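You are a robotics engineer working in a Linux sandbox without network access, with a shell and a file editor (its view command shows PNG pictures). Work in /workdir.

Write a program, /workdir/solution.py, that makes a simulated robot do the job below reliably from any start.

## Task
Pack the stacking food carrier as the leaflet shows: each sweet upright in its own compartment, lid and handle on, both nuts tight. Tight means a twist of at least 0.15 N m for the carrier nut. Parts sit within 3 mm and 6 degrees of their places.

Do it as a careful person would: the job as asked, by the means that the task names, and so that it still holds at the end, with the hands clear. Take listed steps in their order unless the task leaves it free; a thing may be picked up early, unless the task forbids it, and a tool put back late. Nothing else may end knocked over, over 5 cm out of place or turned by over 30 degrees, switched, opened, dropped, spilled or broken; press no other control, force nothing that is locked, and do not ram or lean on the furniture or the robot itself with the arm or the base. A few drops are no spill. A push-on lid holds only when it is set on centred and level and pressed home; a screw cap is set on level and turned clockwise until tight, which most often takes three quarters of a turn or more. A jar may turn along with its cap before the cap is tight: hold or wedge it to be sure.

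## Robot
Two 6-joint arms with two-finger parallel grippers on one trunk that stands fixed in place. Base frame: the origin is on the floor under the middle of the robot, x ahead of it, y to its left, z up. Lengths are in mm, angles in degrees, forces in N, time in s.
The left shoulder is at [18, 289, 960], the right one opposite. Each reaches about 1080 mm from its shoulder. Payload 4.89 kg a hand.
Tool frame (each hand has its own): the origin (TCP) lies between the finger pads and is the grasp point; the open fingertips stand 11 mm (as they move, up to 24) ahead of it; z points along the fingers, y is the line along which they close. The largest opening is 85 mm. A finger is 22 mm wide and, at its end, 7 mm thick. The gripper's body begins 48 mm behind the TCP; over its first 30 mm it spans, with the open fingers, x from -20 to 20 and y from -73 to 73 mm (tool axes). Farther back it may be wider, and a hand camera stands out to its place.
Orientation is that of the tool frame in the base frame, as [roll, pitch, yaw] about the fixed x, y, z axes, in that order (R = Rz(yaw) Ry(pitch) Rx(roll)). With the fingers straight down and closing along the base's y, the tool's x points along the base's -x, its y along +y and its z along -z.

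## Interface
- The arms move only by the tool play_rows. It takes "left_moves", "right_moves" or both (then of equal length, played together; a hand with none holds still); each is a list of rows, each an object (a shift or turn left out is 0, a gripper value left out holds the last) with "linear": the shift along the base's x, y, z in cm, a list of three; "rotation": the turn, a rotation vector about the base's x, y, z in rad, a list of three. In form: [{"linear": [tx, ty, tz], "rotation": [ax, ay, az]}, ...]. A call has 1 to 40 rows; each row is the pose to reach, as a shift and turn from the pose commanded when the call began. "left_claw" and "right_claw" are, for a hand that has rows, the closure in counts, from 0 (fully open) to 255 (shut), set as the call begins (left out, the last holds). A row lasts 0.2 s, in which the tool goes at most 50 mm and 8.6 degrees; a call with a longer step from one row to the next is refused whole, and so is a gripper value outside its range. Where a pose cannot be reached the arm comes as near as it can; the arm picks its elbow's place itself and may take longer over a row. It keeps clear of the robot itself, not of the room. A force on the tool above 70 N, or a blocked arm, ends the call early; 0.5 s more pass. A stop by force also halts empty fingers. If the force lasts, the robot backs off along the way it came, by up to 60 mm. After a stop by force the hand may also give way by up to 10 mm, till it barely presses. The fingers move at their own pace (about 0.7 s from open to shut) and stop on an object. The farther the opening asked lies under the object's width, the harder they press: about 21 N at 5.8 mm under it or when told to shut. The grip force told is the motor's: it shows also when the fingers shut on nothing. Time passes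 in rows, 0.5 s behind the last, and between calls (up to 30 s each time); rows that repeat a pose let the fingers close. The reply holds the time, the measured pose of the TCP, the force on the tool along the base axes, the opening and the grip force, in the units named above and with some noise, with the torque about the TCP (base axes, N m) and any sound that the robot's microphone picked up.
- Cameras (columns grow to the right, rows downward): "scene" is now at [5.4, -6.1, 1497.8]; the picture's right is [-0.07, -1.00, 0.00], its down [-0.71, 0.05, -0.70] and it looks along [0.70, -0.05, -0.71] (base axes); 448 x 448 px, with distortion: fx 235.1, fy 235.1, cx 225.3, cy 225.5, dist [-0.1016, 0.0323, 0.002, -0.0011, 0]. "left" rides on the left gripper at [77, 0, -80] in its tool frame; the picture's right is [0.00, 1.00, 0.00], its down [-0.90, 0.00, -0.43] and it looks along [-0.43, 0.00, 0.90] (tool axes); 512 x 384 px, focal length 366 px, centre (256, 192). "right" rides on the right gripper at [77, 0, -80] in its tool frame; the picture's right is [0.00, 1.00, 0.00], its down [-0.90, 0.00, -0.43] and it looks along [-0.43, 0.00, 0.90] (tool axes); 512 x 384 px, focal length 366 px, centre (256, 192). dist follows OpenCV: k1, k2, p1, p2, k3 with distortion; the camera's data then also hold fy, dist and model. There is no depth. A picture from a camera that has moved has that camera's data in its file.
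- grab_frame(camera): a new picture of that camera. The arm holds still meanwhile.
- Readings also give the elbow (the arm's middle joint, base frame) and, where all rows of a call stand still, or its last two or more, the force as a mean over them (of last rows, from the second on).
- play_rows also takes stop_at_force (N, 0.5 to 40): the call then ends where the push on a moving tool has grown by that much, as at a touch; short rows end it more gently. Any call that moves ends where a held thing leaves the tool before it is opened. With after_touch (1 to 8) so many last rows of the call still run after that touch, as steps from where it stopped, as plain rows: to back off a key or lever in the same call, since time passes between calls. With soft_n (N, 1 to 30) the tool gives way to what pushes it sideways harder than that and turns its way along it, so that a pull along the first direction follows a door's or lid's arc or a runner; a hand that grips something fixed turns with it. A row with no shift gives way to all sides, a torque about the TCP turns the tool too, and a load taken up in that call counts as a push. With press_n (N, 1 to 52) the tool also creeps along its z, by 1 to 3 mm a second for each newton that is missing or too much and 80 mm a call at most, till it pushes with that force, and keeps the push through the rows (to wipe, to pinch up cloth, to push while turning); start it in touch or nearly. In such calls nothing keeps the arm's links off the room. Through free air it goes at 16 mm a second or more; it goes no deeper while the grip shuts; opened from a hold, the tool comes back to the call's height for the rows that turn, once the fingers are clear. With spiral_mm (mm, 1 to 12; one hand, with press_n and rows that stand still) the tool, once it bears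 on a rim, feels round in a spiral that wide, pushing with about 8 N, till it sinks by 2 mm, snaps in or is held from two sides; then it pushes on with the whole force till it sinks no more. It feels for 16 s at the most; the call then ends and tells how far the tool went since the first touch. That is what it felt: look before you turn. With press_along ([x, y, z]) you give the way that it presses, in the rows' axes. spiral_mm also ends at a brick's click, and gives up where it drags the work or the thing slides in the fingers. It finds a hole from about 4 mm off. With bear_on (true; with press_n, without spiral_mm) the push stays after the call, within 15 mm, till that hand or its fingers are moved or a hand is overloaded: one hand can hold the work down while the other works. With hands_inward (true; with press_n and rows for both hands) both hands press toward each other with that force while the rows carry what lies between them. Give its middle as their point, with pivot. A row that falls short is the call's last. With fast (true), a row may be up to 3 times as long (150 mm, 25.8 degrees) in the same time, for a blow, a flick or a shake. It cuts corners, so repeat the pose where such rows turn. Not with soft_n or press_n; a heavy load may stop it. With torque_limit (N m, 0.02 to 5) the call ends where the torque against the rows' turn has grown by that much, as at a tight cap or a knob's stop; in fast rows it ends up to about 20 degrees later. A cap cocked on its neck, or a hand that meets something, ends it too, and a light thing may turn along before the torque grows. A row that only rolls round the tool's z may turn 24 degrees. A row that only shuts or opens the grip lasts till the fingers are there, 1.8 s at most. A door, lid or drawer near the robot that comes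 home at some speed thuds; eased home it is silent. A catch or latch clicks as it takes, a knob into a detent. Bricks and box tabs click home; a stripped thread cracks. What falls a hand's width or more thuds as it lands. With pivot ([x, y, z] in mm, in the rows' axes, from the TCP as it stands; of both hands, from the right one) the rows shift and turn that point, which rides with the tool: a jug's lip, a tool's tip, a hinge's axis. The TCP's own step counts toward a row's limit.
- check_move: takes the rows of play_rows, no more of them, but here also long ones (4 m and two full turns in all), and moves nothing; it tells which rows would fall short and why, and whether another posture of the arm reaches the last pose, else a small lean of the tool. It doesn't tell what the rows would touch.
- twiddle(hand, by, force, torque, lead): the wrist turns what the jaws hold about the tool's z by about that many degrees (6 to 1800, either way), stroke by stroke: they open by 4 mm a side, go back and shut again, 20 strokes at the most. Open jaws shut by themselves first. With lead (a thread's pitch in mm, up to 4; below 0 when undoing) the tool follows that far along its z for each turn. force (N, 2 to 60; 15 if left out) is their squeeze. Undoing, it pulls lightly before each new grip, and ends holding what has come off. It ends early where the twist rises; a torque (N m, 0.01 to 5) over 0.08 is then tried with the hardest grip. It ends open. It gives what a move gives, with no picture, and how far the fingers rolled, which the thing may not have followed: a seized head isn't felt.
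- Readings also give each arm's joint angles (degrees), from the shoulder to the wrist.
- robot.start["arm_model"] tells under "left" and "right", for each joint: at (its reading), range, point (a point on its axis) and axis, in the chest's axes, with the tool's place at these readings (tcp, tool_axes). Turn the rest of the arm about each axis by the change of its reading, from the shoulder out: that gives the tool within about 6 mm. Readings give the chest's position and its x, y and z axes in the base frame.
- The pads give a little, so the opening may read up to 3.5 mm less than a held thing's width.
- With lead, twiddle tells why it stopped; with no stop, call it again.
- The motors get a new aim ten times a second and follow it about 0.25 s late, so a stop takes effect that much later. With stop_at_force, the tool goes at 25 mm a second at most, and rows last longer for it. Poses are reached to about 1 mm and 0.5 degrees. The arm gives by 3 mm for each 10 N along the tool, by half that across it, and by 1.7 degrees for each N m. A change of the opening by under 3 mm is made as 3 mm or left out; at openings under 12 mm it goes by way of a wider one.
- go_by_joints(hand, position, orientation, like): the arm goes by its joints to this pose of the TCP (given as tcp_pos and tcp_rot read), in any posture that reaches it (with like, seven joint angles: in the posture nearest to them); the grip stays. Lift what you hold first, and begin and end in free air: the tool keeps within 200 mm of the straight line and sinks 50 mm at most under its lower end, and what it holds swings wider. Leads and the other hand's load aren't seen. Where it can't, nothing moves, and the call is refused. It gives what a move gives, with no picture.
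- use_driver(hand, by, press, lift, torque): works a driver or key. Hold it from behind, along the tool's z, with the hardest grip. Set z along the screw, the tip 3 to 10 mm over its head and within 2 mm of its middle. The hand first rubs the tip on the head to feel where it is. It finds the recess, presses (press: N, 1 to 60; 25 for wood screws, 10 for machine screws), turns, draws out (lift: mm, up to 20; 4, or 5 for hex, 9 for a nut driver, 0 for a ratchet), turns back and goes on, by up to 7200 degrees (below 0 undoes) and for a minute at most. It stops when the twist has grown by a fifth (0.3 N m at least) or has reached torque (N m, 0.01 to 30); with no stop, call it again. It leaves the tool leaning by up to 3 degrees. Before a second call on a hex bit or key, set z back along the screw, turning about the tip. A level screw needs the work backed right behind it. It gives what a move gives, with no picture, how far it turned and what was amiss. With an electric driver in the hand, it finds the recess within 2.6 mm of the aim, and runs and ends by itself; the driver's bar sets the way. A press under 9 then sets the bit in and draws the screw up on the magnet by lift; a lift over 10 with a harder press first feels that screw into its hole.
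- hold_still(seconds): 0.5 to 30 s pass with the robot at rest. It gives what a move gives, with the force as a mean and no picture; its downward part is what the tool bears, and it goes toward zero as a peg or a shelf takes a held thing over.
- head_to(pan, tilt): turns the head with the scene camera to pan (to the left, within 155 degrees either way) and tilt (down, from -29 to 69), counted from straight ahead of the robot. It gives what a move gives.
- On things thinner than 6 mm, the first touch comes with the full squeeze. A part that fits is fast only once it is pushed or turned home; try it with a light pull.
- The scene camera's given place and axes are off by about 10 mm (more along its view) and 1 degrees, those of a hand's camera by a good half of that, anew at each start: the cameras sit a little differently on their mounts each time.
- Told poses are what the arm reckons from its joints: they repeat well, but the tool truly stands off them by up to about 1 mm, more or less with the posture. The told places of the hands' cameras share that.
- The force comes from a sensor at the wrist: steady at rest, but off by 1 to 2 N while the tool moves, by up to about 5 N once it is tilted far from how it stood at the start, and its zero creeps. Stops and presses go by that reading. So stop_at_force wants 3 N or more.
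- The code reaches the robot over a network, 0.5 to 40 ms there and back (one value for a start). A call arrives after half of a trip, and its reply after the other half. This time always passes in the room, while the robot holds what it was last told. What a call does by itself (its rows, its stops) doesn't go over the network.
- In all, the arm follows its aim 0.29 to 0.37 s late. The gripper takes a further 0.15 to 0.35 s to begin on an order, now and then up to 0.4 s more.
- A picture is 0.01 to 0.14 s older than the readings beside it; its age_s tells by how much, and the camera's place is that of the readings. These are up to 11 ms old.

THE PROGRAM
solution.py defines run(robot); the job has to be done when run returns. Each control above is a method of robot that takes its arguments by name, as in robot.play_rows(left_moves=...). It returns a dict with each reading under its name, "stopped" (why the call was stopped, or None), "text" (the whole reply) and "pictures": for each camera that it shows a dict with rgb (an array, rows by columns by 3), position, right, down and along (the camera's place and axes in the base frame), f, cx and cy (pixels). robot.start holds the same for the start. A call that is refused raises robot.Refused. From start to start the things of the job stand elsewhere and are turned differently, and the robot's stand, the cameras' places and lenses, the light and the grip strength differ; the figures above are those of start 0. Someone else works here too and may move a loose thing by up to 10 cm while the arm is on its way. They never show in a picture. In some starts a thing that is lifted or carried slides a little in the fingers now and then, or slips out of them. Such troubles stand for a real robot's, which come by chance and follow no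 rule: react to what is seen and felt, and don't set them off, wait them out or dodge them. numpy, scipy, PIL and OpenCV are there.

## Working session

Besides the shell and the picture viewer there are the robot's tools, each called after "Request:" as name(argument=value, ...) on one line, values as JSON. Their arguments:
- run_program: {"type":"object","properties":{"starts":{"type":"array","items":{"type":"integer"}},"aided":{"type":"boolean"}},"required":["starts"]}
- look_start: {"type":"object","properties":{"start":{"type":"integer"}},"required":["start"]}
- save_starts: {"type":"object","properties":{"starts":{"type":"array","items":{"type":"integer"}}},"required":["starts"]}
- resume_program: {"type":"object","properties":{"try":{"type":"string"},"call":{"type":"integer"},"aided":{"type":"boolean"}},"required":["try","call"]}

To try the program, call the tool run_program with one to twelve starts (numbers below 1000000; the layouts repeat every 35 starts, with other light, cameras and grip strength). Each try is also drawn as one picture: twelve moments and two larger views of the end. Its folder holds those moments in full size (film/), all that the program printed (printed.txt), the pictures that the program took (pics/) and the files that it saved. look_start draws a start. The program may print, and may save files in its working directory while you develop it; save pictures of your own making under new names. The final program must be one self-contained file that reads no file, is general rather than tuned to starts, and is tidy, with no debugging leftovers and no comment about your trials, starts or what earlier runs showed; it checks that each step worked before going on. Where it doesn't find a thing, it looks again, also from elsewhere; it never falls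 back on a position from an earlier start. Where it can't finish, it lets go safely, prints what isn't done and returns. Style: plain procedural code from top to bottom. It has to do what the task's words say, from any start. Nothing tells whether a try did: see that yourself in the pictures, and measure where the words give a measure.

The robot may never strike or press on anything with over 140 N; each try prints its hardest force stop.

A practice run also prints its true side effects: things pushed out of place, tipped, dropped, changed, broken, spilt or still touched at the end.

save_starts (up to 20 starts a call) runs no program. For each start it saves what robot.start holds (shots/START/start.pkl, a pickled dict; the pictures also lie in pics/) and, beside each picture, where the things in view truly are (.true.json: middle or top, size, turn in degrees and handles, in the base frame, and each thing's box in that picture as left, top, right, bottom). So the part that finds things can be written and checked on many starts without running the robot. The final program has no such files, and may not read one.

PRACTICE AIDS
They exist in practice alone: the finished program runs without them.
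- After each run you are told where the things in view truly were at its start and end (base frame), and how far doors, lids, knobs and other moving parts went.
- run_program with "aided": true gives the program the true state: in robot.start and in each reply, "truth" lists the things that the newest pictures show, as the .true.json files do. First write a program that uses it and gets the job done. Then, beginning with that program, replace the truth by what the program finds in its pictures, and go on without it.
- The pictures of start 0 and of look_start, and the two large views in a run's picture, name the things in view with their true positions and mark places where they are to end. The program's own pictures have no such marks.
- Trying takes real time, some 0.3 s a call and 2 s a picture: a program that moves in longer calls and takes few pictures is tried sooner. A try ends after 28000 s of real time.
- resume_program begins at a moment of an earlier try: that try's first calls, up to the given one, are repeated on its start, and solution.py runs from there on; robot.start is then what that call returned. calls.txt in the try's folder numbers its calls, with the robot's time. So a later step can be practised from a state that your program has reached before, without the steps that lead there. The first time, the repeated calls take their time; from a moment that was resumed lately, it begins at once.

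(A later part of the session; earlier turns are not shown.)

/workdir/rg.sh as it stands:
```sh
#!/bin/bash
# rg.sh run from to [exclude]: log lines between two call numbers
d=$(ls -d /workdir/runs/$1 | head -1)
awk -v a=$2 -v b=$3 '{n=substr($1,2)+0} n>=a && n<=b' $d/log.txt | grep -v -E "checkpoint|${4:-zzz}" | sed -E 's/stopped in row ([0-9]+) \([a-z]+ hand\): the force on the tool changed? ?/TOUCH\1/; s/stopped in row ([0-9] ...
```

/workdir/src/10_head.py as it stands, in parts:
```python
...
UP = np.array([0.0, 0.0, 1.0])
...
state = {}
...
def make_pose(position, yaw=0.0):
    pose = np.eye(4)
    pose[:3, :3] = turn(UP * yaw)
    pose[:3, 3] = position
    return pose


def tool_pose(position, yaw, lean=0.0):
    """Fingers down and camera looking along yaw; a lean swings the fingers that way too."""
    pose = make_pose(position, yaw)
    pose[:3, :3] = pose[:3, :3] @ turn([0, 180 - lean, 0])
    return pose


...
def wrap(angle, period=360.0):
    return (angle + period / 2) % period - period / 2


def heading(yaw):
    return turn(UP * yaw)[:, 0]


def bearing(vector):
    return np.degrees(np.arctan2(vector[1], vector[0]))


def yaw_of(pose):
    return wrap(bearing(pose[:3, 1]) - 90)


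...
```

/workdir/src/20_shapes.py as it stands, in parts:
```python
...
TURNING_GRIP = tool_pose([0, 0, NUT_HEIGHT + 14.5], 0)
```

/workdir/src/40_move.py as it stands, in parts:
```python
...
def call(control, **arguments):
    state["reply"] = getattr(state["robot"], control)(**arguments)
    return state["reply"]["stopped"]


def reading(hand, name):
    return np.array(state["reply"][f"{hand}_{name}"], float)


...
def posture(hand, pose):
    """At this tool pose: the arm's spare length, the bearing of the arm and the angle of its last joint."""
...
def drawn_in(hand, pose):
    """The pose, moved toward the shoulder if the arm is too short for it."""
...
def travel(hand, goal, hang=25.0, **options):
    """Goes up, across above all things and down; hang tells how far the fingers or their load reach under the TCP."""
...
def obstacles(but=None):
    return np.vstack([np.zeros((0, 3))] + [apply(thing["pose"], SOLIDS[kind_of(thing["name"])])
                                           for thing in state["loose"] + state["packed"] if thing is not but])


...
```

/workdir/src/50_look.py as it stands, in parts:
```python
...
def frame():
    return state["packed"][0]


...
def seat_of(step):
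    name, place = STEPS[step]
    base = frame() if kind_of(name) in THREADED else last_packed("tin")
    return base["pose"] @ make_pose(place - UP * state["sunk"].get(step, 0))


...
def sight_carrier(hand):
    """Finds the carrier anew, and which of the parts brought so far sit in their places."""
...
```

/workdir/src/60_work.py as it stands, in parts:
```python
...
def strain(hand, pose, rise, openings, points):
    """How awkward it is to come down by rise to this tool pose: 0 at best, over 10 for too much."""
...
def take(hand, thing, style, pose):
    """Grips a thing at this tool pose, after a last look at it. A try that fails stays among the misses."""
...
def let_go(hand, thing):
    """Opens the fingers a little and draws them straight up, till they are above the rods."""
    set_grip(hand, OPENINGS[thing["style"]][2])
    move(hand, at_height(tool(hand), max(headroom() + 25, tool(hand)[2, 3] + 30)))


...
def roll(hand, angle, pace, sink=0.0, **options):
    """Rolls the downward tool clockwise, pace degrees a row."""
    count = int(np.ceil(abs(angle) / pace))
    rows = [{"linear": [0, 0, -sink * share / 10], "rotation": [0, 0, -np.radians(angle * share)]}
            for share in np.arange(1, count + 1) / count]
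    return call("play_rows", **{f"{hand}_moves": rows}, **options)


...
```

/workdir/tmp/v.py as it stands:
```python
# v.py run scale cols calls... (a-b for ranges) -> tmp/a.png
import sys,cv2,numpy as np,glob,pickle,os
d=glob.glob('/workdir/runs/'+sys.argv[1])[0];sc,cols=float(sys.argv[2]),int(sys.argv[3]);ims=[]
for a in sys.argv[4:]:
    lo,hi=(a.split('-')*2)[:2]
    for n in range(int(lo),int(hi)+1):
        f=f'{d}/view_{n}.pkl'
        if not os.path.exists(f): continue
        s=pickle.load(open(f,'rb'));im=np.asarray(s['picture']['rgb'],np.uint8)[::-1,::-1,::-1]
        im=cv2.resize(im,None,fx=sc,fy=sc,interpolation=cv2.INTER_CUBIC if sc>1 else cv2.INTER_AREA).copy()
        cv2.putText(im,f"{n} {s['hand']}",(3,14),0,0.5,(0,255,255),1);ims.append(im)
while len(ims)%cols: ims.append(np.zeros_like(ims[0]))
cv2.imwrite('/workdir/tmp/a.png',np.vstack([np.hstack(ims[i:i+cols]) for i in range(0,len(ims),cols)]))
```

```bash
cd /workdir && cat src/60_work.py; cat mk.sh tmp/dev.py tmp/x6.py
```

```text
# ---------------------------------------------------------------- taking and putting

def strain(hand, pose, rise, openings, points):
    """How awkward it is to come down by rise to this tool pose: 0 at best, over 10 for too much."""
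    if not (reachable(hand, pose) and reachable(hand, shifted(pose, UP * rise))):
        return 999.0
    gap, twist = min(clearance(pose, opening, points) for opening in openings), abs(posture(hand, pose)[2])
    misses = sum(apart(pose, tried) < 15 and abs(wrap(yaw_of(pose) - yaw_of(tried), 180)) < 25 for _, tried in state["misses"])
    return 10 * np.exp(-gap / 3) + twist / 400 + max(twist - 100, 0) / 40 + 3 * misses


def plan(hand, thing, style, seat):
    """The easiest grip to bring a thing to a seat: its strain, the tool's pose for it and the thing's turn on the seat."""
    kind, points, plans = kind_of(thing["name"]), obstacles(thing), []
    spins = np.array([make_pose([0, 0, 0], spin) for spin in range(0, 360, 15 if kind in ROUND else 180)])
    wide, _, narrow, width = OPENINGS[style]
    rise = 50 if kind == "frame" else TABLE + ROD_TOP + 10 - seat[2, 3]
    for cost, grip in GRIPS[style]:
        picks = [strain(hand, pose, 30, (wide, width), points) for pose in thing["pose"] @ spins @ grip]
        puts = [strain(hand, pose, rise, [narrow], points) for pose in seat @ spins @ grip]
        pick, put = np.argmin(picks), np.argmin(puts)
        plans.append((cost + picks[pick] + puts[put], thing["pose"] @ spins[pick] @ grip, spins[put - pick]))
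    return min(plans, key=lambda one: one[0])


def empty(hand):
    return reading(hand, "gripper_force") < 0.5 or reading(hand, "gripper_width") < 1.2


def holds(hand, style):
    return not empty(hand) and abs(reading(hand, "gripper_width") - OPENINGS[style][3] + 1) < 3


def take(hand, thing, style, pose):
    """Grips a thing at this tool pose, after a last look at it. A try that fails stays among the misses."""
    name, kind = thing["name"], kind_of(thing["name"])
    grip, wide = seen_from(thing["pose"], pose), OPENINGS[style][0]
    state["misses"].append((thing, pose))
    make_way(hand)
    above = shifted(pose, UP * (50 if pose[2, 3] > TABLE + 120 else 75))
    outlook = shifted(above, -30 * heading(yaw_of(pose)))
    if kind not in SMALL or clearance(outlook, wide, obstacles()) < 8:
        outlook = above
    travel(hand, drawn_in(hand, outlook), rest=1, opening=wide)
    view = look(hand)
    found = find_near([view], name, thing["pose"], 10)
    require(found is not None, f"the {name} isn't where it was")
    log("take", hand, name, show(thing["pose"]), show(found), support([view], OUTLINES[kind], found))
    thing["pose"] = at_height(found, thing["pose"][2, 3])
    pose = thing["pose"] @ grip
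    near = shifted(pose, UP * (45 if kind == "frame" else 25))
    move(hand, at_height(pose, above[2, 3]), near, rest=1)
    settle(hand, near)
    require(not move(hand, pose, step=4, stop_at_force=5), f"the fingers met something at the {name}")
    set_grip(hand, OPENINGS[style][1])
    if not holds(hand, style):
        call("hold_still", seconds=1.5)
    log("grip", reading(hand, "gripper_width"), reading(hand, "gripper_force"), show(tool(hand)))
    require(holds(hand, style), f"the fingers missed the {name}")
    state["misses"].pop()
    thing["taken at"], thing["style"] = tool(hand), style
    thing["held"] = thing["gripped"] = seen_from(tool(hand), thing["pose"])
    thing["held"][1, 3] = np.linalg.inv(grip)[1, 3]


def let_go(hand, thing):
    """Opens the fingers a little and draws them straight up, till they are above the rods."""
    set_grip(hand, OPENINGS[thing["style"]][2])
    move(hand, at_height(tool(hand), max(headroom() + 25, tool(hand)[2, 3] + 30)))


def frame_place(thing):
    """The place between the trays where the hands best reach the carrier's top, with room round it."""
    places, points = [thing["pose"]], obstacles(thing)
    if len(trays()) == 2:
        one, other = (tray[:3, 3] for tray in trays())
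        middle = make_pose((one + other) / 2, bearing(one - other))
        places += [make_pose(spot, yaw_of(thing["pose"])) for spot in apply(middle, block(range(-60, 61, 10), range(-70, 71, 10), [0]))]

    def merit(place):
        ends = apply(place, block((-ROD_X, ROD_X), [0], [220]))
        reach = [min(posture(hand, tool_pose(end, 0))[0] for end in ends) for hand in HANDS]
        room = np.linalg.norm(points[:, None, :2] - apply(place, SOLIDS["frame"][::3])[:, :2], axis=2).min(initial=99)
        return np.clip(reach, -60, 10).sum() + 3 * min(max(reach), 10) + min(room, 30) + 20 * min(room, 10) - apart(place, thing["pose"]) / 50

    return max(places, key=merit)


def bring_frame():
    thing = next((thing for thing in state["loose"] if thing["name"] == "frame"), None)
    require(thing, "the frame wasn't found")
    place = frame_place(thing)
    log("frame place", show(place))
    if apart(place, thing["pose"]) > 1:
        (cost, pose, _), hand = min(((plan(hand, thing, "frame", thing["pose"]), hand) for hand in state["mount"]), key=lambda one: one[0][0])
        require(cost < 20, "no hand can take the frame")
        take(hand, thing, "frame", pose)
        goal = shifted(tool(hand), place[:3, 3] - thing["pose"][:3, 3])
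        require(not move(hand, shifted(tool(hand), UP * 18), shifted(goal, UP * 18), shifted(goal, UP * 6), step=14), "the frame slipped")
        move(hand, shifted(goal, -UP), step=2, stop_at_force=4)
        let_go(hand, thing)
        thing["pose"] = place
    forget(thing)
    state["packed"] = [{**thing, "step": -1}]


def in_hand(hand, thing):
    """Whether the thing is seen in the fingers. Notes how it sits there: as it was gripped, or slid from there."""
    view, pads = look(hand), make_pose(UP * 14)
    views = [{**view, "camera": seen_from(view["tool"] @ pads, view["camera"])}]
    outline = moved(OUTLINES[kind_of(thing["name"])], seen_from(pads, thing["gripped"]))
    slide = fit(views, outline, np.eye(4), [0.6, 0.5, 0.3, 1, 1, 0.5])
    wider = best_fit(views, outline, np.eye(4), [0.6, 0.5, 4, 1.5, 2, 1], [1, 0.5, 5, 1.5, 3, 1], 150)
    log("in hand", slide[:3, 3], turn_between(np.eye(4), slide), support(views, outline, slide, 0.3), wider[:3, 3], turn_between(np.eye(4), wider), support(views, outline, wider, 0.3))
    if support(views, outline, wider, 0.3) > support(views, outline, slide, 0.3) + 0.06 or wider[2, 3] > 2:
        slide = wider
    thing["held"] = pads @ slide @ seen_from(pads, thing["gripped"])
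    return support(views, outline, slide, 0.3) > 0.4


def nearest_step(hand, goal, held):
    """Of the poses round goal that the arm's steps allow, the one that brings both holes nearest to the rods."""
    now, holes = tool(hand), apply(held, block((-ROD_X, ROD_X), [0], [LUG_BOTTOM]))
    change = np.r_[np.round(goal[:3, 3] - now[:3, 3]), np.round(2 * turn_between(now, goal)) / 2]
    poses = [nudged(now, change + [x, y, 0, 0, 0, yaw]) for x, y, yaw in block((-1, 0, 1), (-1, 0, 1), (-0.5, 0, 0.5))]
    return min(poses, key=lambda pose: np.linalg.norm((apply(pose, holes) - apply(goal, holes))[:, :2], axis=1).max())


def hover(hand, thing, seat):
    """Brings the held thing over its seat, and sees how it sits in the fingers. Gives the tool pose that seats it."""
    above = at_height(seat, headroom()) @ np.linalg.inv(thing["held"])
    aside = drawn_in(hand, shifted(above, 30 * heading(yaw_of(above))))
    travel(hand, aside, above[2, 3] - headroom(), rest=1)
    require(holds(hand, thing["style"]) and in_hand(hand, thing), f"the {thing['name']} slipped")
    return seat @ np.linalg.inv(thing["held"])


def thread_on(hand, thing, seat):
    """Starts the held part on the rods. Where it meets their tips, it lifts off and tries a little to the side."""
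    kind = kind_of(thing["name"])
    tips = TABLE + ROD_TOP - (LUG_BOTTOM if kind == "tin" else 0) - seat[2, 3]
    hops = sorted((hop for hop in block(range(-2, 3), range(-2, 3), [0]) if hop.sum() % 2 == 0), key=np.linalg.norm)
    for hop in hops[:1] + hops[:9]:
        goal = shifted(hover(hand, thing, seat), hop)
        above = shifted(goal, UP * (tips + 4))
        move(hand, at_height(goal, tool(hand)[2, 3]), above, step=20, rest=1)
        settle(hand, above if kind == "nut" else nearest_step(hand, above, thing["held"]))
        log("over", hop, (tool(hand) @ thing["held"] - above @ thing["held"])[:3, 3], turn_between(above, tool(hand)))
        stopped = move(hand, shifted(tool(hand), -UP * 11), step=2, stop_at_force=4)
        log("entry", stopped, (tool(hand) - goal)[:3, 3], reading(hand, "force"))
        if not stopped:
            return at_height(tool(hand), goal[2, 3])
    raise RuntimeError(f"the {thing['name']} doesn't go on the rods")


def set_down(hand, thing, seat, threaded=False):
    """Carries the held thing to its seat, lowers it till it touches there, and lets it go."""
    name, kind = thing["name"], kind_of(thing["name"])
    forget(thing)
    state["load"] = hand, thing
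    if threaded:
        goal = thread_on(hand, thing, seat)
    else:
        goal = hover(hand, thing, seat)
        above = drawn_in(hand, at_height(goal, tool(hand)[2, 3]))
        move(hand, above, rest=1)
        settle(hand, above)
    stopped = move(hand, at_height(goal, min(goal[2, 3] + 6, tool(hand)[2, 3])), step=5, stop_at_force=8 if threaded else 5)
    log("down", stopped, (tool(hand) - goal)[:3, 3], reading(hand, "force"))
    if not stopped:
        stopped = move(hand, shifted(goal, -UP * (0.5 if kind == "cake" else 5)), step=1, stop_at_force=3)
    if threaded and (tool(hand) - goal)[2, 3] > 2:
        # It may only have rubbed on the rods.
        stopped = move(hand, goal, step=2, stop_at_force=6)
    log("seat", stopped, (tool(hand) - goal)[:3, 3], reading(hand, "force"))
    require(abs(tool(hand)[2, 3] - goal[2, 3]) < 3 or in_hand(hand, thing), f"the {name} slipped")
    require((tool(hand) @ thing["held"] - seat)[2, 3] < (7 if kind in SWEETS else 3.5), f"the {name} didn't come down on its place")
    state["load"] = None
    let_go(hand, thing)


def put_back():
    """Lowers a part that is still held to where it stood, till it touches, and lets it go."""
    (hand, thing), state["load"] = state["load"], None
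    if not empty(hand):
        hang = (thing["taken at"] - thing["pose"])[2, 3] + 8
        clear = at_height(tool(hand), headroom() + hang)
        require(not move(hand, clear, step=5, stop_at_force=6), f"the {thing['name']} is caught")
        travel(hand, shifted(thing["taken at"], UP * 60), hang)
        move(hand, thing["taken at"], step=2, stop_at_force=3)
        let_go(hand, thing)


def free_hands():
    for hand in HANDS:
        set_grip(hand, min(reading(hand, "gripper_width") + 8, 85))
        move(hand, at_height(tool(hand), max(tool(hand)[2, 3], headroom() + 25)), step=20)


def roomy_place(hand, thing):
    """The place on a tray, in easy reach, that has most room round it; failing that, where the thing stands."""
    points, size = obstacles(thing), np.linalg.norm(SOLIDS[kind_of(thing["name"])][:, :2], axis=1).max()
    spots = [spot for tray in trays() for spot in apply(tray, block(range(-100, 101, 10), range(-110, 111, 10), [TRAY_FLOOR]))]
    rooms = [(np.linalg.norm((points - spot)[:, :2], axis=1).min(), spot) for spot in spots
             if posture(hand, tool_pose(spot + UP * 200, 0))[0] > 10]
    return make_pose(max(rooms + [(size + 5, thing["pose"][:3, 3])], key=lambda one: one[0])[1], yaw_of(thing["pose"]))


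def carry_aside(thing, seat, direct):
    """Moves a part that is hemmed in or far off to a roomy place, if that strains less than the direct way to its seat."""
    hand, kind = nearest_hand(thing["pose"][:3, 3]), kind_of(thing["name"])
    style = "cake crosswise" if kind == "cake" else kind
    aside = {"name": thing["name"], "pose": roomy_place(hand, thing)}
    cost, pick, spin = plan(hand, thing, style, aside["pose"])
    log("aside", style, cost, direct, show(pick), show(aside["pose"]))
    if cost < 20 and cost + plan(hand, aside, kind, seat)[0] + 3 < direct:
        take(hand, thing, style, pick)
        set_down(hand, thing, aside["pose"] @ spin)
        state["loose"].append(aside)


def choose(name, seat):
    """The best part of this name to bring to the seat, the hand for it and its plan."""
    options = []
    for thing in sorted(state["loose"], key=lambda thing: (doubt(name, thing["pose"]), apart(thing["pose"], seat))):
        if thing["name"] == name and not any(cost < 6 or "stray" in other for other, _, cost, *_ in options):
            for hand in state["mount"]:
                cost, pick, spin = plan(hand, thing, kind_of(name), seat)
                options.append((thing, hand, cost + 2 * (hand != nearest_hand(thing["pose"][:3, 3])), pick, spin))
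    require(options, f"no {name} was found")
    return min(options, key=lambda option: option[2])


def pack(step):
    """Brings one part to its place, and looks whether it is there."""
    name = STEPS[step][0]
    thing, hand, cost, pick, spin = choose(name, seat_of(step))
    if cost > 6:
        carry_aside(thing, seat_of(step), cost)
        thing, hand, cost, pick, spin = choose(name, seat_of(step))
    log("plan", name, hand, cost, show(pick), yaw_of(spin))
    require(cost < 20, f"no hand can bring the {name}")
    if state["sighted"] != hand:
        sight_carrier(hand)
        require(next_step() == step, "a part has left its place")
    take(hand, thing, kind_of(name), pick)
    state.update(sighted=None, brought=max(step, state["brought"]))
    set_down(hand, thing, seat_of(step) @ spin, kind_of(name) in THREADED)
    sight_carrier(hand)
    require(next_step() > step, f"the {name} or a part beside it isn't in its place")


# ---------------------------------------------------------------- tightening

def roll(hand, angle, pace, sink=0.0, **options):
    """Rolls the downward tool clockwise, pace degrees a row."""
    count = int(np.ceil(abs(angle) / pace))
    rows = [{"linear": [0, 0, -sink * share / 10], "rotation": [0, 0, -np.radians(angle * share)]}
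            for share in np.arange(1, count + 1) / count]
    return call("play_rows", **{f"{hand}_moves": rows}, **options)


def stroke(hand, step, angle):
    """Turns a nut lightly by angle at most, from a new grip if the wrist needs one. Tells whether it came to bear."""
    twist = posture(hand, tool(hand))[2]
    if twist < -100:
        set_grip(hand, 33)
        roll(hand, twist - 155, 23)
        twist = posture(hand, tool(hand))[2]
    set_grip(hand, 22.5)
    require(holds(hand, "nut"), "the fingers lost the nut")
    angle = min(angle, twist + 155)
    sink = (tool(hand) - seat_of(step) @ TURNING_GRIP)[2, 3] + PITCH * angle / 360
    stopped = roll(hand, angle, 23, round(sink), torque_limit=0.1)
    state["sunk"][step] += PITCH * (twist - posture(hand, tool(hand))[2]) / 360
    log("stroke", angle, stopped, state["sunk"][step], show(tool(hand)), reading(hand, "force"), reading(hand, "wrist_torque"), reading(hand, "gripper_force"))
    return bool(stopped)


def bears_twist(hand, torque):
    stopped = call("twiddle", hand=hand, by=20, lead=PITCH, force=60, torque=torque)
    log("twist", torque, [l for l in state["reply"]["text"].split("\n") if not l.startswith(("left", "chest", "head", "right", "time"))])
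    return "torque asked" in (stopped or "")


def screw_down(step, depth, torque=None):
    """Runs a nut down to this depth or till it bears, then tries the torque on it. Tells whether it took that."""
    place = seat_of(step)[:3, 3] + UP * 80
    hand = max(state["mount"], key=lambda hand: min(posture(hand, tool_pose(place, 0))[0], 20) + 10 * (hand == state["sighted"]))
    if state["sighted"] != hand:
        sight_carrier(hand)
    require(next_step() == len(STEPS), "a part has left its place")
    nut = next(thing for thing in state["packed"] if thing["step"] == step)
    poses = [nut["pose"] @ make_pose([0, 0, 0], spin) @ TURNING_GRIP for spin in range(0, 360, 15)]
    state["sighted"] = None
    take(hand, nut, "nut", min(poses, key=lambda pose: strain(hand, pose, 0, OPENINGS["nut"][:1], obstacles(nut))))
    while state["sunk"][step] < depth - 0.1 and not stroke(hand, step, 360 * (depth - state["sunk"][step]) / PITCH):
        pass
    tight = torque and any(bears_twist(hand, torque) for _ in range(3))
    let_go(hand, nut)
    sight_carrier(hand)
    log("visit", step, tight, show(frame()["pose"]))
    return tight and state["sunk"][step] > THREAD - 2 and next_step() == len(STEPS)


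def tighten():
    """Runs both nuts down before either bears, as one alone would lever the handle up, and tightens them in turn."""
    first, second = state["sunk"]
    checkpoint()
    if state["sunk"][first] < THREAD - 1:
        screw_down(first, THREAD - 0.3)
    tight = []
    for visit, step in enumerate((second, first) * 5):
        checkpoint()
        # A nut that bears already gets no more quick strokes: they could swing the carrier round.
        depth = THREAD + 2 if state["sunk"][step] < THREAD - 0.2 else 0
        tight.append(screw_down(step, depth, 0.22 if visit < 6 else 0.17))
        if visit > 1 and all(tight[-2:]):
            return
    raise RuntimeError("the nuts didn't come tight")


def work():
    """Does what is left of the job, from a new look round."""
    if state["packed"]:
        sight_carrier(max(state["mount"], key=lambda hand: posture(hand, tool_pose(frame()["pose"][:3, 3], 0))[0]))
    if not state.pop("resumed", False):  #DEV
        survey()
    if not state["packed"]:
        bring_frame()
    while next_step() < len(STEPS):
        checkpoint()
        pack(next_step())
        if state["brought"] == 0:
            for hand in HANDS:
                recalibrate(hand, last_packed("tin"))
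            state["sighted"] = None
    tighten()


def attempt(action, *arguments):
    try:
        action(*arguments)
    except (RuntimeError, state["robot"].Refused) as trouble:
        print(f"Trouble: {trouble}.")
        log("TROUBLE", trouble)
        return False
    return True


def run(robot):
    start = robot.start
    state.update(robot=robot, reply=start, mount={}, offset={hand: np.zeros(3) for hand in HANDS}, surveys=0,
                 loose=[], misses=[], packed=[], brought=-1, load=None, sighted=None,
                 sunk={step: 0.0 for step, (name, _) in enumerate(STEPS) if name == "nut"})
    state["shoulder"] = {hand: np.add(start["chest position"], start["arm_model"][hand]["point"][0]) for hand in HANDS}
    state["resumed"] = restore()
    for _ in range(TRIES):
        if attempt(work):
            print("The carrier is packed and both nuts are tight.")
            break
        if state["load"]:
            attempt(put_back)
        attempt(free_hands)
        checkpoint()
    else:
        print("Not done: " + ", ".join([name for name, _ in STEPS[next_step():]] + ["tightening the nuts."]))
    for hand in HANDS:
        attempt(park, hand)
#!/bin/bash
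# mk.sh [state.pkl] [extra.py]: the program with the development aids
cd /workdir
{ cat src/*.py; [ -n "$2" ] && cat $2; cat tmp/dev.py; echo "RESUME = '${1:+/workdir/$1}'"; } > solution.py
python -m py_compile solution.py


# ---- development aids
import pickle, time as _time, traceback as _tb, os as _os
np.set_printoptions(precision=2, suppress=True, linewidth=250)
_D = {"calls": 0, "t0": _time.time(), "pics": []}
def show(p):
    p = p if p[2, 2] > -0.3 else p @ np.diag([-1., 1, -1, 1])
    return "(%.1f %.1f %.1f y%.1f t%.1f)" % (*p[:3, 3], yaw_of(p), tilt_of(p))
def log(*a):
    a = [("%.2f" % x if isinstance(x, (float, np.floating)) else (x[:60] if isinstance(x, str) and x.startswith(('stopped','Stopped')) else x)) for x in a]
    with open("log.txt", "a") as f: print("[%d %.0f]" % (_D["calls"], state["reply"]["time"]), *a, file=f)
def checkpoint():
    pickle.dump({k: v for k, v in state.items() if k not in ("robot",)}, open("state_%d.pkl" % _D["calls"], "wb"))
    log("checkpoint", len(state["packed"]))
def restore():
    if not RESUME: return False
    state.update({k: v for k, v in pickle.load(open(RESUME, "rb")).items() if k != "reply"}); _D["calls"] = int(RESUME.split("_")[-1][:-4]); return True
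class _Robot:
    def __init__(s, r): s.r = r; s.start = r.start; s.Refused = r.Refused
    def __getattr__(s, n):
        def f(**k):
            _D["calls"] += 1
            out = getattr(s.r, n)(**k)
            if n == "grab_frame":
                h = k["camera"]
                if h in HANDS: pickle.dump(dict(hand=h, picture=out["pictures"][h], tool=tool(h), opening=float(reading(h, "gripper_width")), mount=state["mount"].get(h), offset=state["offset"][h], truth=out.get("truth")), open("view_%d.pkl" % _D["calls"], "wb"))
            else:
                if out.get("stopped") and "as was asked" not in out["stopped"]: log("STOP", out["stopped"][:150])
                if "heard" in out["text"]: log("SOUND", [l for l in out["text"].split("\n") if "heard" in l])
            return out
        return f
TRIES = globals().get("TRIES", 5)
if "experiment" not in globals(): experiment = lambda *a: None
_run = run
def run(robot):
    try: _run(_Robot(robot))
    except Exception: log(_tb.format_exc()); print(_tb.format_exc()[-500:])
    print("sim %.0f real %.0f calls %d" % (state["reply"]["time"], _time.time() - _D["t0"], _D["calls"]))
TRIES = 8
_tighten = tighten
def tighten():
    _tighten()
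    for step in state["sunk"]:
        place = seat_of(step)[:3, 3] + UP * 80
        hand = max(state["mount"], key=lambda hand: min(posture(hand, tool_pose(place, 0))[0], 20) + 10 * (hand == state["sighted"]))
        if state["sighted"] != hand: sight_carrier(hand)
        nut = next(thing for thing in state["packed"] if thing["step"] == step)
        poses = [nut["pose"] @ make_pose([0, 0, 0], spin) @ TURNING_GRIP for spin in range(0, 360, 15)]
        take(hand, nut, "nut", min(poses, key=lambda pose: strain(hand, pose, 0, [38], obstacles(nut))))
        def yaw():
            T = state["robot"].grab_frame(camera=hand)["truth"]
            n = min([t for t in T if "nut" in t["name"]], key=lambda t: np.hypot(*(t["centre"][:2] - tool(hand)[:2, 3])), default=None)
            f = [t["yaw"] for t in T if "frame" in t["name"]]
            return n and (n["yaw"], f and f[0], n["centre"][2])
        a = yaw(); call("hold_still", seconds=0.5); t0 = reading(hand, "wrist_torque")[2]; ts = [t0]
        for k in range(14):
            roll(hand, 0.5, 1); ts.append(reading(hand, "wrist_torque")[2])
            if abs(ts[-1]) > 0.155: break
        b = yaw()
        set_grip(hand, 34); call("hold_still", seconds=0.5)
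        log("PROBE", step, a, b, np.array(ts), "zero", reading(hand, "wrist_torque")[2])
        let_go(hand, nut); state["sighted"] = None
```

```bash
cd /workdir && for d in runs/028_start*; do echo $d; grep -h "PROBE" $d/log.txt; done; ls runs/028_start45 | head -20; cat runs/028_start45/printed.txt
```

```text
runs/028_start43
[540 1262] PROBE 15 (44.0, -43.0, 877.0) (43.0, -43.0, 877.0) [0.03 0.21] zero 0.01
[557 1287] PROBE 16 (-27.0, -43.0, 877.0) (-27.0, -43.0, 877.0) [0.05 0.2 ] zero 0.03
runs/028_start44
runs/028_start45
[593 1316] PROBE 15 None None [-0.05  0.03  0.12  0.1   0.1   0.1   0.05  0.06  0.03  0.08  0.1   0.11  0.13  0.14  0.15] zero -0.03
[611 1342] PROBE 16 None None [-0.04  0.12  0.16] zero -0.04
runs/028_start47
[565 1287] PROBE 15 None None [0.02 0.17] zero 0.00
[583 1312] PROBE 16 None None [0.03 0.19] zero -0.01
runs/028_start48
[542 1256] PROBE 15 None None [0.01 0.19] zero 0.01
[561 1286] PROBE 16 None None [0.01 0.23] zero 0.01
runs/028_start50
[525 1218] PROBE 15 None None [0.01 0.18] zero 0.02
[548 1250] PROBE 16 None None [0.02 0.1  0.09 0.12 0.09 0.15 0.16] zero 0.02
runs/028_start51
[527 1207] PROBE 15 None None [0.01 0.11 0.12 0.11 0.16] zero 0.02
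[546 1236] PROBE 16 None None [-0.01  0.17] zero 0.00
runs/028_start56
[558 1281] PROBE 15 None None [-0.04  0.14  0.23] zero 0.01
[580 1312] PROBE 16 None None [-0.04 -0.02  0.11  0.13  0.14  0.16] zero 0.00
runs/028_start61
[562 1289] PROBE 15 None None [0.02 0.19] zero 0.02
[581 1315] PROBE 16 None None [0.02 0.21] zero 0.03
runs/028_start66
[536 1246] PROBE 15 None None [0.03 0.19] zero 0.01
[553 1271] PROBE 16 None None [0.03 0.18] zero 0.01
runs/028_start70
[556 1280] PROBE 15 None None [0.   0.16] zero 0.00
[576 1310] PROBE 16 None None [-0.02  0.1   0.17] zero 0.01
runs/028_start73
[535 1275] PROBE 15 None None [0.02 0.2 ] zero 0.03
[554 1301] PROBE 16 None None [0.02 0.19] zero 0.01
calls.txt
film
film.png
log.txt
pics
printed.txt
solution.py
state_110.pkl
state_132.pkl
state_151.pkl
state_167.pkl
state_185.pkl
state_208.pkl
state_230.pkl
state_249.pkl
state_267.pkl
state_285.pkl
state_308.pkl
state_333.pkl
state_351.pkl
The carrier is packed and both nuts are tight.
sim 1347 real 2024 calls 614
```

```bash
cd /workdir && for s in 45 50 51 56; do echo $s; grep -hE "twist|visit|stroke" runs/028_start$s/log.txt | cut -c1-330 | tail -14; done
```

```text
45
[518 1165] twist 0.22 ['fingers rolled: 1.0', 'strokes: 2', 'stopped: the twist at the wrist rose to the torque asked for']
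[524 1175] visit 16 True (705.1 109.1 720.0 y170.8 t0.0)
[532 1188] stroke 161.46 stopped in row 5 (left hand): the torque grew by the amount  5.84 (634.5 119.5 898.4 y-95.7 t0.1) [-0.2 -0.1  1.1] [ 0.02 -0.01 -0.1 ] 9.0
[533 1194] twist 0.22 ['fingers rolled: 20.0', 'strokes: 1']
[534 1200] twist 0.22 ['fingers rolled: 20.0', 'strokes: 1']
[535 1205] twist 0.22 ['fingers rolled: 20.0', 'strokes: 1']
[541 1216] visit 15 False (705.1 109.3 720.0 y170.4 t0.0)
[547 1225] STOP the twist at the wrist rose to the torque asked for
[547 1238] twist 0.22 ['fingers rolled: 0.0', 'strokes: 2', 'stopped: the twist at the wrist rose to the torque asked for']
[553 1250] visit 16 True (705.6 114.6 720.0 y165.8 t0.0)
[560 1265] twist 0.22 ['fingers rolled: 20.0', 'strokes: 1']
[561 1265] STOP the twist at the wrist rose to the torque asked for
[561 1280] twist 0.22 ['fingers rolled: 0.0', 'strokes: 2', 'stopped: the twist at the wrist rose to the torque asked for']
[567 1290] visit 15 True (705.6 114.0 720.0 y164.9 t0.0)
50
[472 1078] stroke 309.90 None 5.69 (628.1 -11.2 898.7 y-130.4 t0.2) [ 0.3 -0.7  0.3] [ 0.09 -0.06  0.04] 17.5
[476 1088] stroke 310.09 stopped in row 13 (right hand): the torque grew by the amoun 6.44 (627.8 -11.2 897.3 y-89.5 t0.1) [-1.5 -0.4  1.4] [ 0.13 -0.05 -0.09] 14.8
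[477 1094] twist 0.22 ['fingers rolled: 20.0', 'strokes: 1']
[478 1099] twist 0.22 ['fingers rolled: 20.0', 'strokes: 1']
[479 1113] twist 0.22 ['fingers rolled: 20.0', 'strokes: 1']
[485 1124] visit 16 False (662.9 50.5 720.0 y60.9 t0.0)
[493 1136] stroke 185.07 stopped in row 2 (right hand): the torque grew by the amount 5.47 (697.8 112.5 898.2 y57.7 t0.1) [-0.7 -2.4  0.4] [ 0.18  0.06 -0.13] 13.9
[494 1136] STOP the twist at the wrist rose to the torque asked for
[494 1150] twist 0.22 ['fingers rolled: 0.0', 'strokes: 2', 'stopped: the twist at the wrist rose to the torque asked for']
[500 1162] visit 15 True (662.9 50.5 720.0 y61.0 t0.0)
[506 1178] twist 0.22 ['fingers rolled: 20.0', 'strokes: 1']
[507 1178] STOP the twist at the wrist rose to the torque asked for
[507 1192] twist 0.22 ['fingers rolled: 0.0', 'strokes: 2', 'stopped: the twist at the wrist rose to the torque asked for']
[513 1203] visit 16 True (662.5 50.7 720.0 y60.6 t0.0)
51
[472 1077] stroke 67.86 None 5.79 (697.7 80.2 898.7 y-126.1 t0.4) [-0.5  0.4  0.3] [-0.08  0.04  0.07] 11.4
[476 1086] stroke 309.39 stopped in row 12 (right hand): the torque grew by the amoun 6.39 (697.9 80.3 898.2 y-34.3 t0.4) [-0.2  0.   0.2] [ 0.04 -0.02 -0.04] 7.4
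[477 1092] twist 0.22 ['fingers rolled: 20.0', 'strokes: 1']
[478 1098] twist 0.22 ['fingers rolled: 20.0', 'strokes: 1']
[479 1105] twist 0.22 ['fingers rolled: 20.0', 'strokes: 1']
[485 1115] visit 15 False (735.1 20.1 720.0 y122.0 t0.0)
[492 1126] stroke 78.32 stopped in row 2 (right hand): the torque grew by the amount 5.46 (773.1 -41.0 899.2 y-63.4 t0.2) [0.5 0.4 0.5] [-0.09  0.03  0.03] 10.2
[493 1126] STOP the twist at the wrist rose to the torque asked for
[493 1140] twist 0.22 ['fingers rolled: 0.0', 'strokes: 2', 'stopped: the twist at the wrist rose to the torque asked for']
[499 1150] visit 16 True (736.6 20.7 720.0 y120.8 t0.0)
[506 1166] twist 0.22 ['fingers rolled: 20.0', 'strokes: 1']
[507 1166] STOP the twist at the wrist rose to the torque asked for
[507 1181] twist 0.22 ['fingers rolled: 0.0', 'strokes: 2', 'stopped: the twist at the wrist rose to the torque asked for']
[513 1191] visit 15 True (736.6 20.7 720.0 y120.7 t0.0)
56
[504 1140] visit 16 True (706.1 52.2 720.0 y-2.9 t0.0)
[511 1153] stroke 127.95 stopped in row 5 (right hand): the torque grew by the amount 5.74 (777.5 47.9 898.8 y-78.3 t0.1) [-1.9 -0.1  0.5] [ 0.01 -0.13 -0.08] 13.2
[512 1158] twist 0.22 ['fingers rolled: 20.0', 'strokes: 1']
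[513 1164] twist 0.22 ['fingers rolled: 20.0', 'strokes: 1']
[514 1177] twist 0.22 ['fingers rolled: 20.0', 'strokes: 1']
[520 1188] visit 15 False (706.3 51.8 720.0 y-3.4 t0.0)
[526 1197] STOP the twist at the wrist rose to the torque asked for
[526 1210] twist 0.22 ['fingers rolled: 1.0', 'strokes: 2', 'stopped: the twist at the wrist rose to the torque asked for']
[532 1221] visit 16 True (706.4 51.5 720.0 y-3.7 t0.0)
[538 1237] twist 0.22 ['fingers rolled: 20.0', 'strokes: 1']
[539 1243] twist 0.22 ['fingers rolled: 20.0', 'strokes: 1']
[540 1243] STOP the twist at the wrist rose to the torque asked for
[540 1256] twist 0.22 ['fingers rolled: 1.0', 'strokes: 2', 'stopped: the twist at the wrist rose to the torque asked for']
[546 1266] visit 15 True (706.4 51.4 720.0 y-3.8 t0.0)
```

```bash
cd /workdir && cat tmp/tr.py; python tmp/tr.py runs/028_start45 500 620 nut frame handle; echo; python tmp/tr.py runs/028_start51 480 620 nut frame handle
```

```text
# tr.py run from to words: truth in the views
import sys,glob,pickle,os
d=glob.glob('/workdir/runs/'+sys.argv[1])[0];last=None
for n in range(int(sys.argv[2]),int(sys.argv[3])+1):
    f=f'{d}/view_{n}.pkl'
    if os.path.exists(f):
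        s=pickle.load(open(f,'rb'))
        t=' '.join('%s(%d %d %d y%d t%d)'%(t['name'].replace('carrier ','').split()[0],*t['centre'],t['yaw'],t.get('tilt',0)) for t in s['truth'] or [] if any(w in t['name'] for w in sys.argv[4:]))
        if t!=last: print(n,t)
        last=t
Traceback (most recent call last):
  File "/workdir/tmp/tr.py", line 3, in <module>
    d=glob.glob('/workdir/runs/'+sys.argv[1])[0];last=None
      ~~~~~~~~~~~~~~~~~~~~~~~~~~~~~~~~~~~~~~~^^^
IndexError: list index out of range
Traceback (most recent call last):
  File "/workdir/tmp/tr.py", line 3, in <module>
    d=glob.glob('/workdir/runs/'+sys.argv[1])[0];last=None
      ~~~~~~~~~~~~~~~~~~~~~~~~~~~~~~~~~~~~~~~^^^
IndexError: list index out of range
```

```bash
cd /workdir && for s in 45 51 50 56; do echo $s; python tmp/tr.py 028_start$s 480 620 nut frame; done; python -c "
import pickle
s=pickle.load(open('runs/028_start45/view_567.pkl','rb'))
for t in s['truth']: print(t)
"
```

```text
45
481 frame(704 109 803 y171 t0)
522 frame(705 109 803 y171 t0)
551 frame(705 114 803 y166 t0)
565 frame(705 114 803 y165 t0)
51
483 frame(735 20 803 y-58 t0)
497 frame(737 21 803 y-59 t0)
519 frame(736 21 803 y-59 t0)
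50
483 frame(663 50 803 y61 t0)
498 frame(663 51 803 y61 t0)
511 frame(662 51 803 y60 t0)
56
502 frame(707 51 803 y177 t0)
530 frame(707 50 803 y177 t0)
552 frame(707 50 803 y176 t0)
{'name': 'carrier frame', 'centre': [705.0, 114.0, 803.0], 'size': [162.0, 120.0, 166.0], 'yaw': 165.0, 'tilt': 0, 'foot_top_z': [720.0, 885.0]}
{'name': 'blue carrier tin', 'centre': [705.0, 113.0, 750.0], 'size': [160.0, 114.0, 44.0], 'yaw': -15.0, 'tilt': 0, 'foot_top_z': [728.0, 772.0]}
{'name': 'yellow carrier tin', 'centre': [705.0, 114.0, 794.0], 'size': [160.0, 114.0, 44.0], 'yaw': -15.0, 'tilt': 0, 'foot_top_z': [772.0, 816.0]}
{'name': 'white carrier tin', 'centre': [705.0, 114.0, 838.0], 'size': [160.0, 114.0, 44.0], 'yaw': -15.0, 'tilt': 0, 'foot_top_z': [816.0, 860.0]}
{'name': 'carrier lid', 'centre': [705.0, 113.0, 868.0], 'size': [117.0, 117.0, 28.0], 'yaw': -117.0, 'tilt': 0, 'foot_top_z': [854.0, 882.0]}
{'name': 'carrier handle', 'centre': [705.0, 114.0, 891.0], 'size': [164.0, 22.0, 55.0], 'yaw': 165.0, 'tilt': 0, 'foot_top_z': [864.0, 919.0]}
{'name': 'green jelly mould', 'centre': [676.0, 98.0, 746.0], 'size': [36.0, 36.0, 28.0], 'yaw': -118.0, 'tilt': 0, 'foot_top_z': [732.0, 760.0]}
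{'name': 'green jelly mould', 'centre': [733.0, 130.0, 746.0], 'size': [36.0, 36.0, 28.0], 'yaw': -2.0, 'tilt': 0, 'foot_top_z': [732.0, 760.0]}
{'name': 'green jelly mould', 'centre': [689.0, 142.0, 746.0], 'size': [36.0, 36.0, 28.0], 'yaw': -162.0, 'tilt': 0, 'foot_top_z': [732.0, 760.0]}
{'name': 'green jelly mould', 'centre': [721.0, 87.0, 746.0], 'size': [36.0, 36.0, 28.0], 'yaw': -52.0, 'tilt': 0, 'foot_top_z': [732.0, 760.0]}
{'name': 'pink jelly mould', 'centre': [676.0, 98.0, 790.0], 'size': [36.0, 36.0, 28.0], 'yaw': -133.0, 'tilt': 0, 'foot_top_z': [776.0, 804.0]}
{'name': 'pink jelly mould', 'centre': [689.0, 142.0, 790.0], 'size': [36.0, 36.0, 28.0], 'yaw': -162.0, 'tilt': 0, 'foot_top_z': [776.0, 804.0]}
{'name': 'pink jelly mould', 'centre': [722.0, 86.0, 790.0], 'size': [36.0, 36.0, 28.0], 'yaw': 120.0, 'tilt': 0, 'foot_top_z': [776.0, 804.0]}
{'name': 'pink jelly mould', 'centre': [733.0, 130.0, 790.0], 'size': [36.0, 36.0, 28.0], 'yaw': 154.0, 'tilt': 0, 'foot_top_z': [776.0, 804.0]}
{'name': 'layer cake', 'centre': [699.0, 95.0, 832.0], 'size': [60.0, 32.0, 25.0], 'yaw': -15.0, 'tilt': 0, 'foot_top_z': [820.0, 845.0]}
{'name': 'layer cake', 'centre': [710.0, 131.0, 832.0], 'size': [60.0, 32.0, 25.0], 'yaw': -15.0, 'tilt': 0, 'foot_top_z': [820.0, 845.0]}
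```

```bash
cd /workdir && cat > tmp/x7.py <<'E'
TRIES = 1
def work():
    for step in state["sunk"]:
        place = seat_of(step)[:3, 3] + UP * 80
        hand = max(state["mount"], key=lambda hand: min(posture(hand, tool_pose(place, 0))[0], 20) + 10 * (hand == state["sighted"]))
        sight_carrier(hand)
        def yaw():
            nut = seat_of(step)[:3, 3]; out = bearing(nut - frame()["pose"][:3, 3])
            best = max([tool_pose(nut - 3 * heading(out + a) + 77 * heading(out + a) + UP * 95, out + a) for a in range(-60, 61, 15)], key=lambda p: min(posture(hand, p)[0], 0) - max(abs(posture(hand, p)[2]) - 160, 0) - abs(wrap(yaw_of(p) - out)) / 20)
            travel(hand, drawn_in(hand, best), rest=1)
            T = state["robot"].grab_frame(camera=hand)["truth"]
            n = min([t for t in T if "nut" in t["name"]], key=lambda t: np.hypot(*(t["centre"][:2] - nut[:2])), default=None)
            f = [t["yaw"] for t in T if "frame" in t["name"] or "handle" in t["name"]]
            return n and (n["yaw"], f, n["centre"]), len(T)
        a = yaw()
        nut = next(thing for thing in state["packed"] if thing["step"] == step)
        poses = [nut["pose"] @ make_pose([0, 0, 0], spin) @ TURNING_GRIP for spin in range(0, 360, 15)]
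        take(hand, nut, "nut", min(poses, key=lambda pose: strain(hand, pose, 0, [38], obstacles(nut))))
        call("hold_still", seconds=0.5); t0 = reading(hand, "wrist_torque")[2]; ts = [t0]; fs = []
        for k in range(20):
            roll(hand, 0.5, 1); ts.append(reading(hand, "wrist_torque")[2]); fs.append(np.hypot(*reading(hand, "force")[:2]))
            if abs(ts[-1]) > 0.165: break
        let_go(hand, nut); z = reading(hand, "wrist_torque")[2]
        b = yaw()
        print("PROBE", step, a, b, np.array(ts), np.array(fs), "zero", z)
E
ls runs/028_start45/state_5* runs/028_start50/state_[45]*; ./mk.sh runs/028_start45/state_553.pkl tmp/x7.py; tail -50 runs/028_start45/calls.txt | head -8 | cut -c1-150
```

```text
runs/028_start45/state_524.pkl
runs/028_start45/state_541.pkl
runs/028_start45/state_553.pkl
runs/028_start50/state_403.pkl
runs/028_start50/state_441.pkl
runs/028_start50/state_485.pkl
runs/028_start50/state_500.pkl
565 1284.3 s grab_frame
566 1290.0 s play_rows
567 1290.0 s grab_frame
568 1294.0 s play_rows
569 1294.0 s grab_frame
570 1295.7 s play_rows
571 1296.5 s play_rows
572 1297.4 s play_rows
```

Request:
resume_program(try="028_start45", call=567, aided=true)

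```text
start 45: the program ran to its end; ended at 1371 s after 56 calls; force stops 0; side effects: none; picture: runs/029_start45/film.png
truly, at the start (base frame, mm): carrier frame middle [706.0, 110.0, 803.0], turned 172.0 degrees; blue carrier tin middle [694.0, 363.0, 746.0], turned -43.0 degrees; yellow carrier tin middle [690.0, 495.0, 746.0], turned -43.0 degrees; white carrier tin middle [837.0, 367.0, 746.0], turned -43.0 degrees; carrier lid middle [834.0, 499.0, 738.0], turned -88.0 degrees; carrier handle middle [866.0, -161.0, 751.0], turned -90.0 degrees; green jelly mould middle [643.0, -97.0, 738.0], turned -90.0 degrees; green jelly mould middle [618.0, -307.0, 738.0], turned -49.0 degrees; green jelly mould middle [643.0, -229.0, 738.0], turned -90.0 degrees; green jelly mould middle [855.0, -283.0, 738.0], turned 6.0 degrees; pink jelly mould middle [711.0, -97.0, 738.0], turned -90.0 degrees; pink jelly mould middle [711.0, -163.0, 738.0], turned -90.0 degrees; pink jelly mould middle [720.0, -273.0, 738.0], turned 178.0 degrees; pink jelly mould middle [715.0, -362.0, 734.0], turned 32.0 degrees; layer cake middle [788.0, -111.0, 737.0], turned -90.0 degrees; layer cake middle [783.0, -216.0, 737.0], turned -122.0 degrees
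truly, at the end (base frame, mm): carrier frame middle [706.0, 114.0, 803.0], turned 165.0 degrees; blue carrier tin middle [705.0, 114.0, 750.0], turned -14.0 degrees; yellow carrier tin middle [706.0, 115.0, 794.0], turned -14.0 degrees; white carrier tin middle [706.0, 114.0, 838.0], turned -14.0 degrees; carrier lid middle [705.0, 114.0, 868.0], turned -116.0 degrees; carrier handle middle [705.0, 114.0, 891.0], turned 165.0 degrees; carrier nut middle [774.0, 96.0, 877.0], turned 179.0 degrees; carrier nut middle [637.0, 132.0, 877.0], turned 51.0 degrees; brown tin tray middle [764.0, 431.0, 726.0], turned -88.0 degrees
PROBE 15 (None, 16) (None, 16) [-0.06 -0.06  0.12  0.1   0.08  0.07  0.06  0.02  0.02  0.06  0.04  0.09  0.11  0.08  0.08  0.1   0.08  0.16  0.16  0.16  0.21] [0.82 0.6  1.22 0.7  1.04 0.91 1.02 1.14 1.12 1.5  1.   0.91 1.24 0.54 0.58 0.45 0.67 0.63 0.41 0.1 ] zero -0.05
PROBE 16 (None, 16) (None, 16) [-0.04  0.19] [1.] zero -0.07
The carrier is packed and both nuts are tight.
sim 1371 real 1811 calls 609
```

```bash
cd /workdir && python tmp/v.py 028_start44 1 3 364 398 432; cat tmp/off.py; ./rg.sh 028_start44 340 400 | cut -c1-260
```

```text
import pickle,json,time,collections,sys,glob
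for f in sorted(glob.glob('/workdir/src/*.py')): exec(open(f).read())
exec(open('/workdir/tmp/dev.py').read());log=print
state['misses']=[];state['offset']={h:np.zeros(3) for h in HANDS}
def V(run,n,mount=None):
    s=pickle.load(open(glob.glob(f'/workdir/runs/{run}view_{n}.pkl' if run.endswith('/') else f'/workdir/runs/{run}*/view_{n}.pkl')[0],'rb'))
    if 'offset' in s: state['offset'][s['hand']]=s['offset']
    try: v=make_view(s['picture'],s['tool'],s['opening'])
    except TypeError: v=make_view(s['hand'],s['picture'],shifted(s['tool'],-state['offset'][s['hand']]),s['opening'])
    m=s['mount'] if mount is None else mount
    v=mounted(v,np.eye(4) if m is None else m,4);v['raw']=np.asarray(s['picture']['rgb'],np.uint8);v['truth']=s['truth'];return v
def draw(v,items,sc=2,crop=None):
    im=cv2.resize(v['raw'][...,::-1],None,fx=sc,fy=sc,interpolation=cv2.INTER_CUBIC).copy();P=[]
    for (o,p),c in zip(items,[(0,255,255),(255,255,0),(255,0,255),(0,255,0)]*9):
        for q in trace(v,o,p)[1]: cv2.circle(im,tuple((((q+.5)*sc-.5)*16).astype(int).tolist()),14,c,-1,cv2.LINE_AA,4);P.append(q*sc)
    if crop: im=cv2.getRectSubPix(im,(crop,crop),tuple(np.round((np.min(P,0)+np.max(P,0))/2).tolist()))
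    return im[::-1,::-1]
def save(ims,cols):
    ims=list(ims)
    while len(ims)%cols: ims.append(np.zeros_like(ims[0]))
    cv2.imwrite('/workdir/tmp/a.png',np.vstack([np.hstack(ims[i:i+cols]) for i in range(0,len(ims),cols)]))
def nums(run,what): return sorted(int(f.split('_')[-1][:-4]) for f in glob.glob(f'/workdir/runs/{run}{what}_*.pkl'))
def before(run,n):
    state.update(pickle.load(open(f"/workdir/runs/{run}state_{max(k for k in nums(run,'state') if k<n)}.pkl",'rb')))
def lastviews(run,n,c=2): return [V(run,k) for k in [k for k in nums(run,'view') if k<=n][-c:]]
[341 811] carrier white tin (713.1 63 816.4 y59.3) frame (713.3 63.3 720 y59.3) 0.83 0.82
[343 817] take right cake (779.8 -108.5 724 y89.4) (780.6 -109.3 724 y89.3) 0.92
[346 822] grip 55.2 1 (783.5 -109.3 751.1 y-0.8 t0.1)
[348 825] in hand [0.22 0. 0.09] [-0.1 0.35 -0. ] 0.89 [-0.01 0. 0.3 ] [-0.13 0.18 -0.04] 0.89
[350 831] down None [0.18 -0.38 5.21] [0.1 -0.2 0.4]
[351 833] seat None [0.18 -0.28 -0.29] [0. 0.1 1. ]
[357 843] carrier white tin (712.9 62.9 816.4 y59.3) frame (713.3 63.3 720 y59.4) 0.81 0.79
[357 843] seated cake ('(-0.3 0.1 -0.3 y0.1)', np.float64(0.87))
[357 843] aside cake crosswise 0.40 7.75 (794.5 -229.6 757 y85.7) (709.9 -183.5 724 y85.7)
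[359 847] take right cake (794.5 -229.6 724 y85.7) (794.4 -228.6 723.9 y85.4) 0.89
[362 852] grip 28.8 1.9 (794.5 -228.7 757.6 y85.6 t0.3)
[364 855] in hand [-0.12 -0.01 -0.02] [0.04 0.11 -0.02] 0.22 [0.52 0.19 9.1 ] [0.34 -1.4 -0.04] 0.40
[364 855] TROUBLE the cake slipped
[378 884] carrier white tin (712.9 63.1 816.4 y59.3) frame (713.2 63.4 720 y59.3) 0.82 0.78
[378 884] seated cake ('(-0.4 0.1 0.6 y-0.6)', np.float64(0.87))
[391 909] survey 720.00 [('tray', 81, '(767.2 417.8 720 y83.5)'), ('tray', 76, '(739.8 -193.8 720 y89.4)'), ('lid', 96, '(851.2 475.5 724 y88)'), ('handle', 84, '(868.8 -
[391 909] aside cake crosswise 0.40 7.69 (794.7 -229.2 757 y85.6) (709.9 -183.5 724 y85.6)
[393 925] take right cake (794.7 -229.2 724 y85.6) (794 -227.9 723.9 y85.3) 0.89
[396 931] grip 27.9 2.8 (794.1 -227.8 757.2 y85.2 t0.1)
[398 933] in hand [-0.16 -0. -0.03] [0. 0.16 -0. ] 0.21 [0.6 0.16 11.97] [0.07 -1.92 0.16] 0.35
[398 933] TROUBLE the cake slipped
```

View /workdir/tmp/a.png

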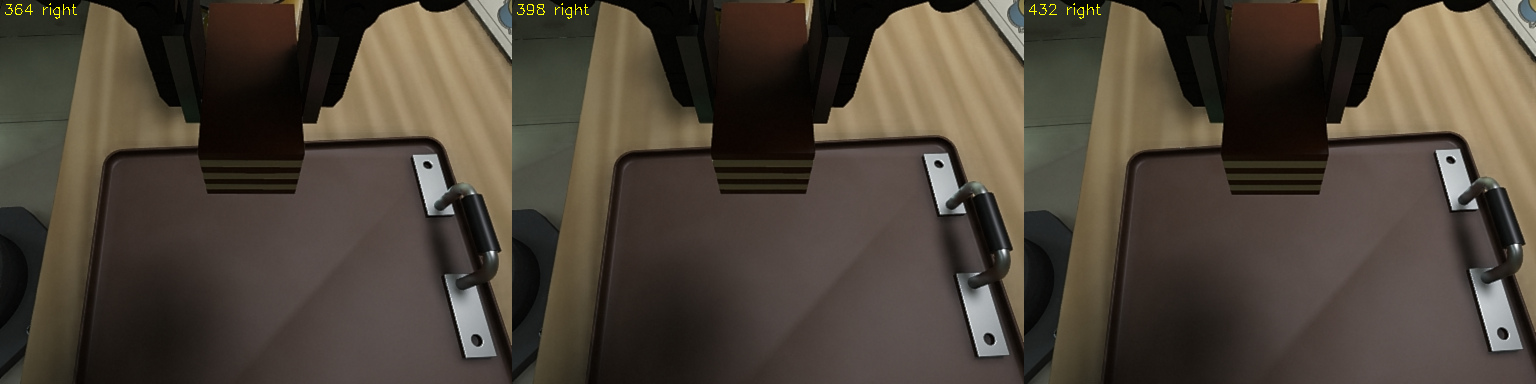

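```bash
cd /workdir && cat > tmp/x8.py <<'E'
TRIES = 1
def work(): pass
E
./mk.sh runs/028_start45/state_553.pkl tmp/x8.py
```

```text
(no output)
```

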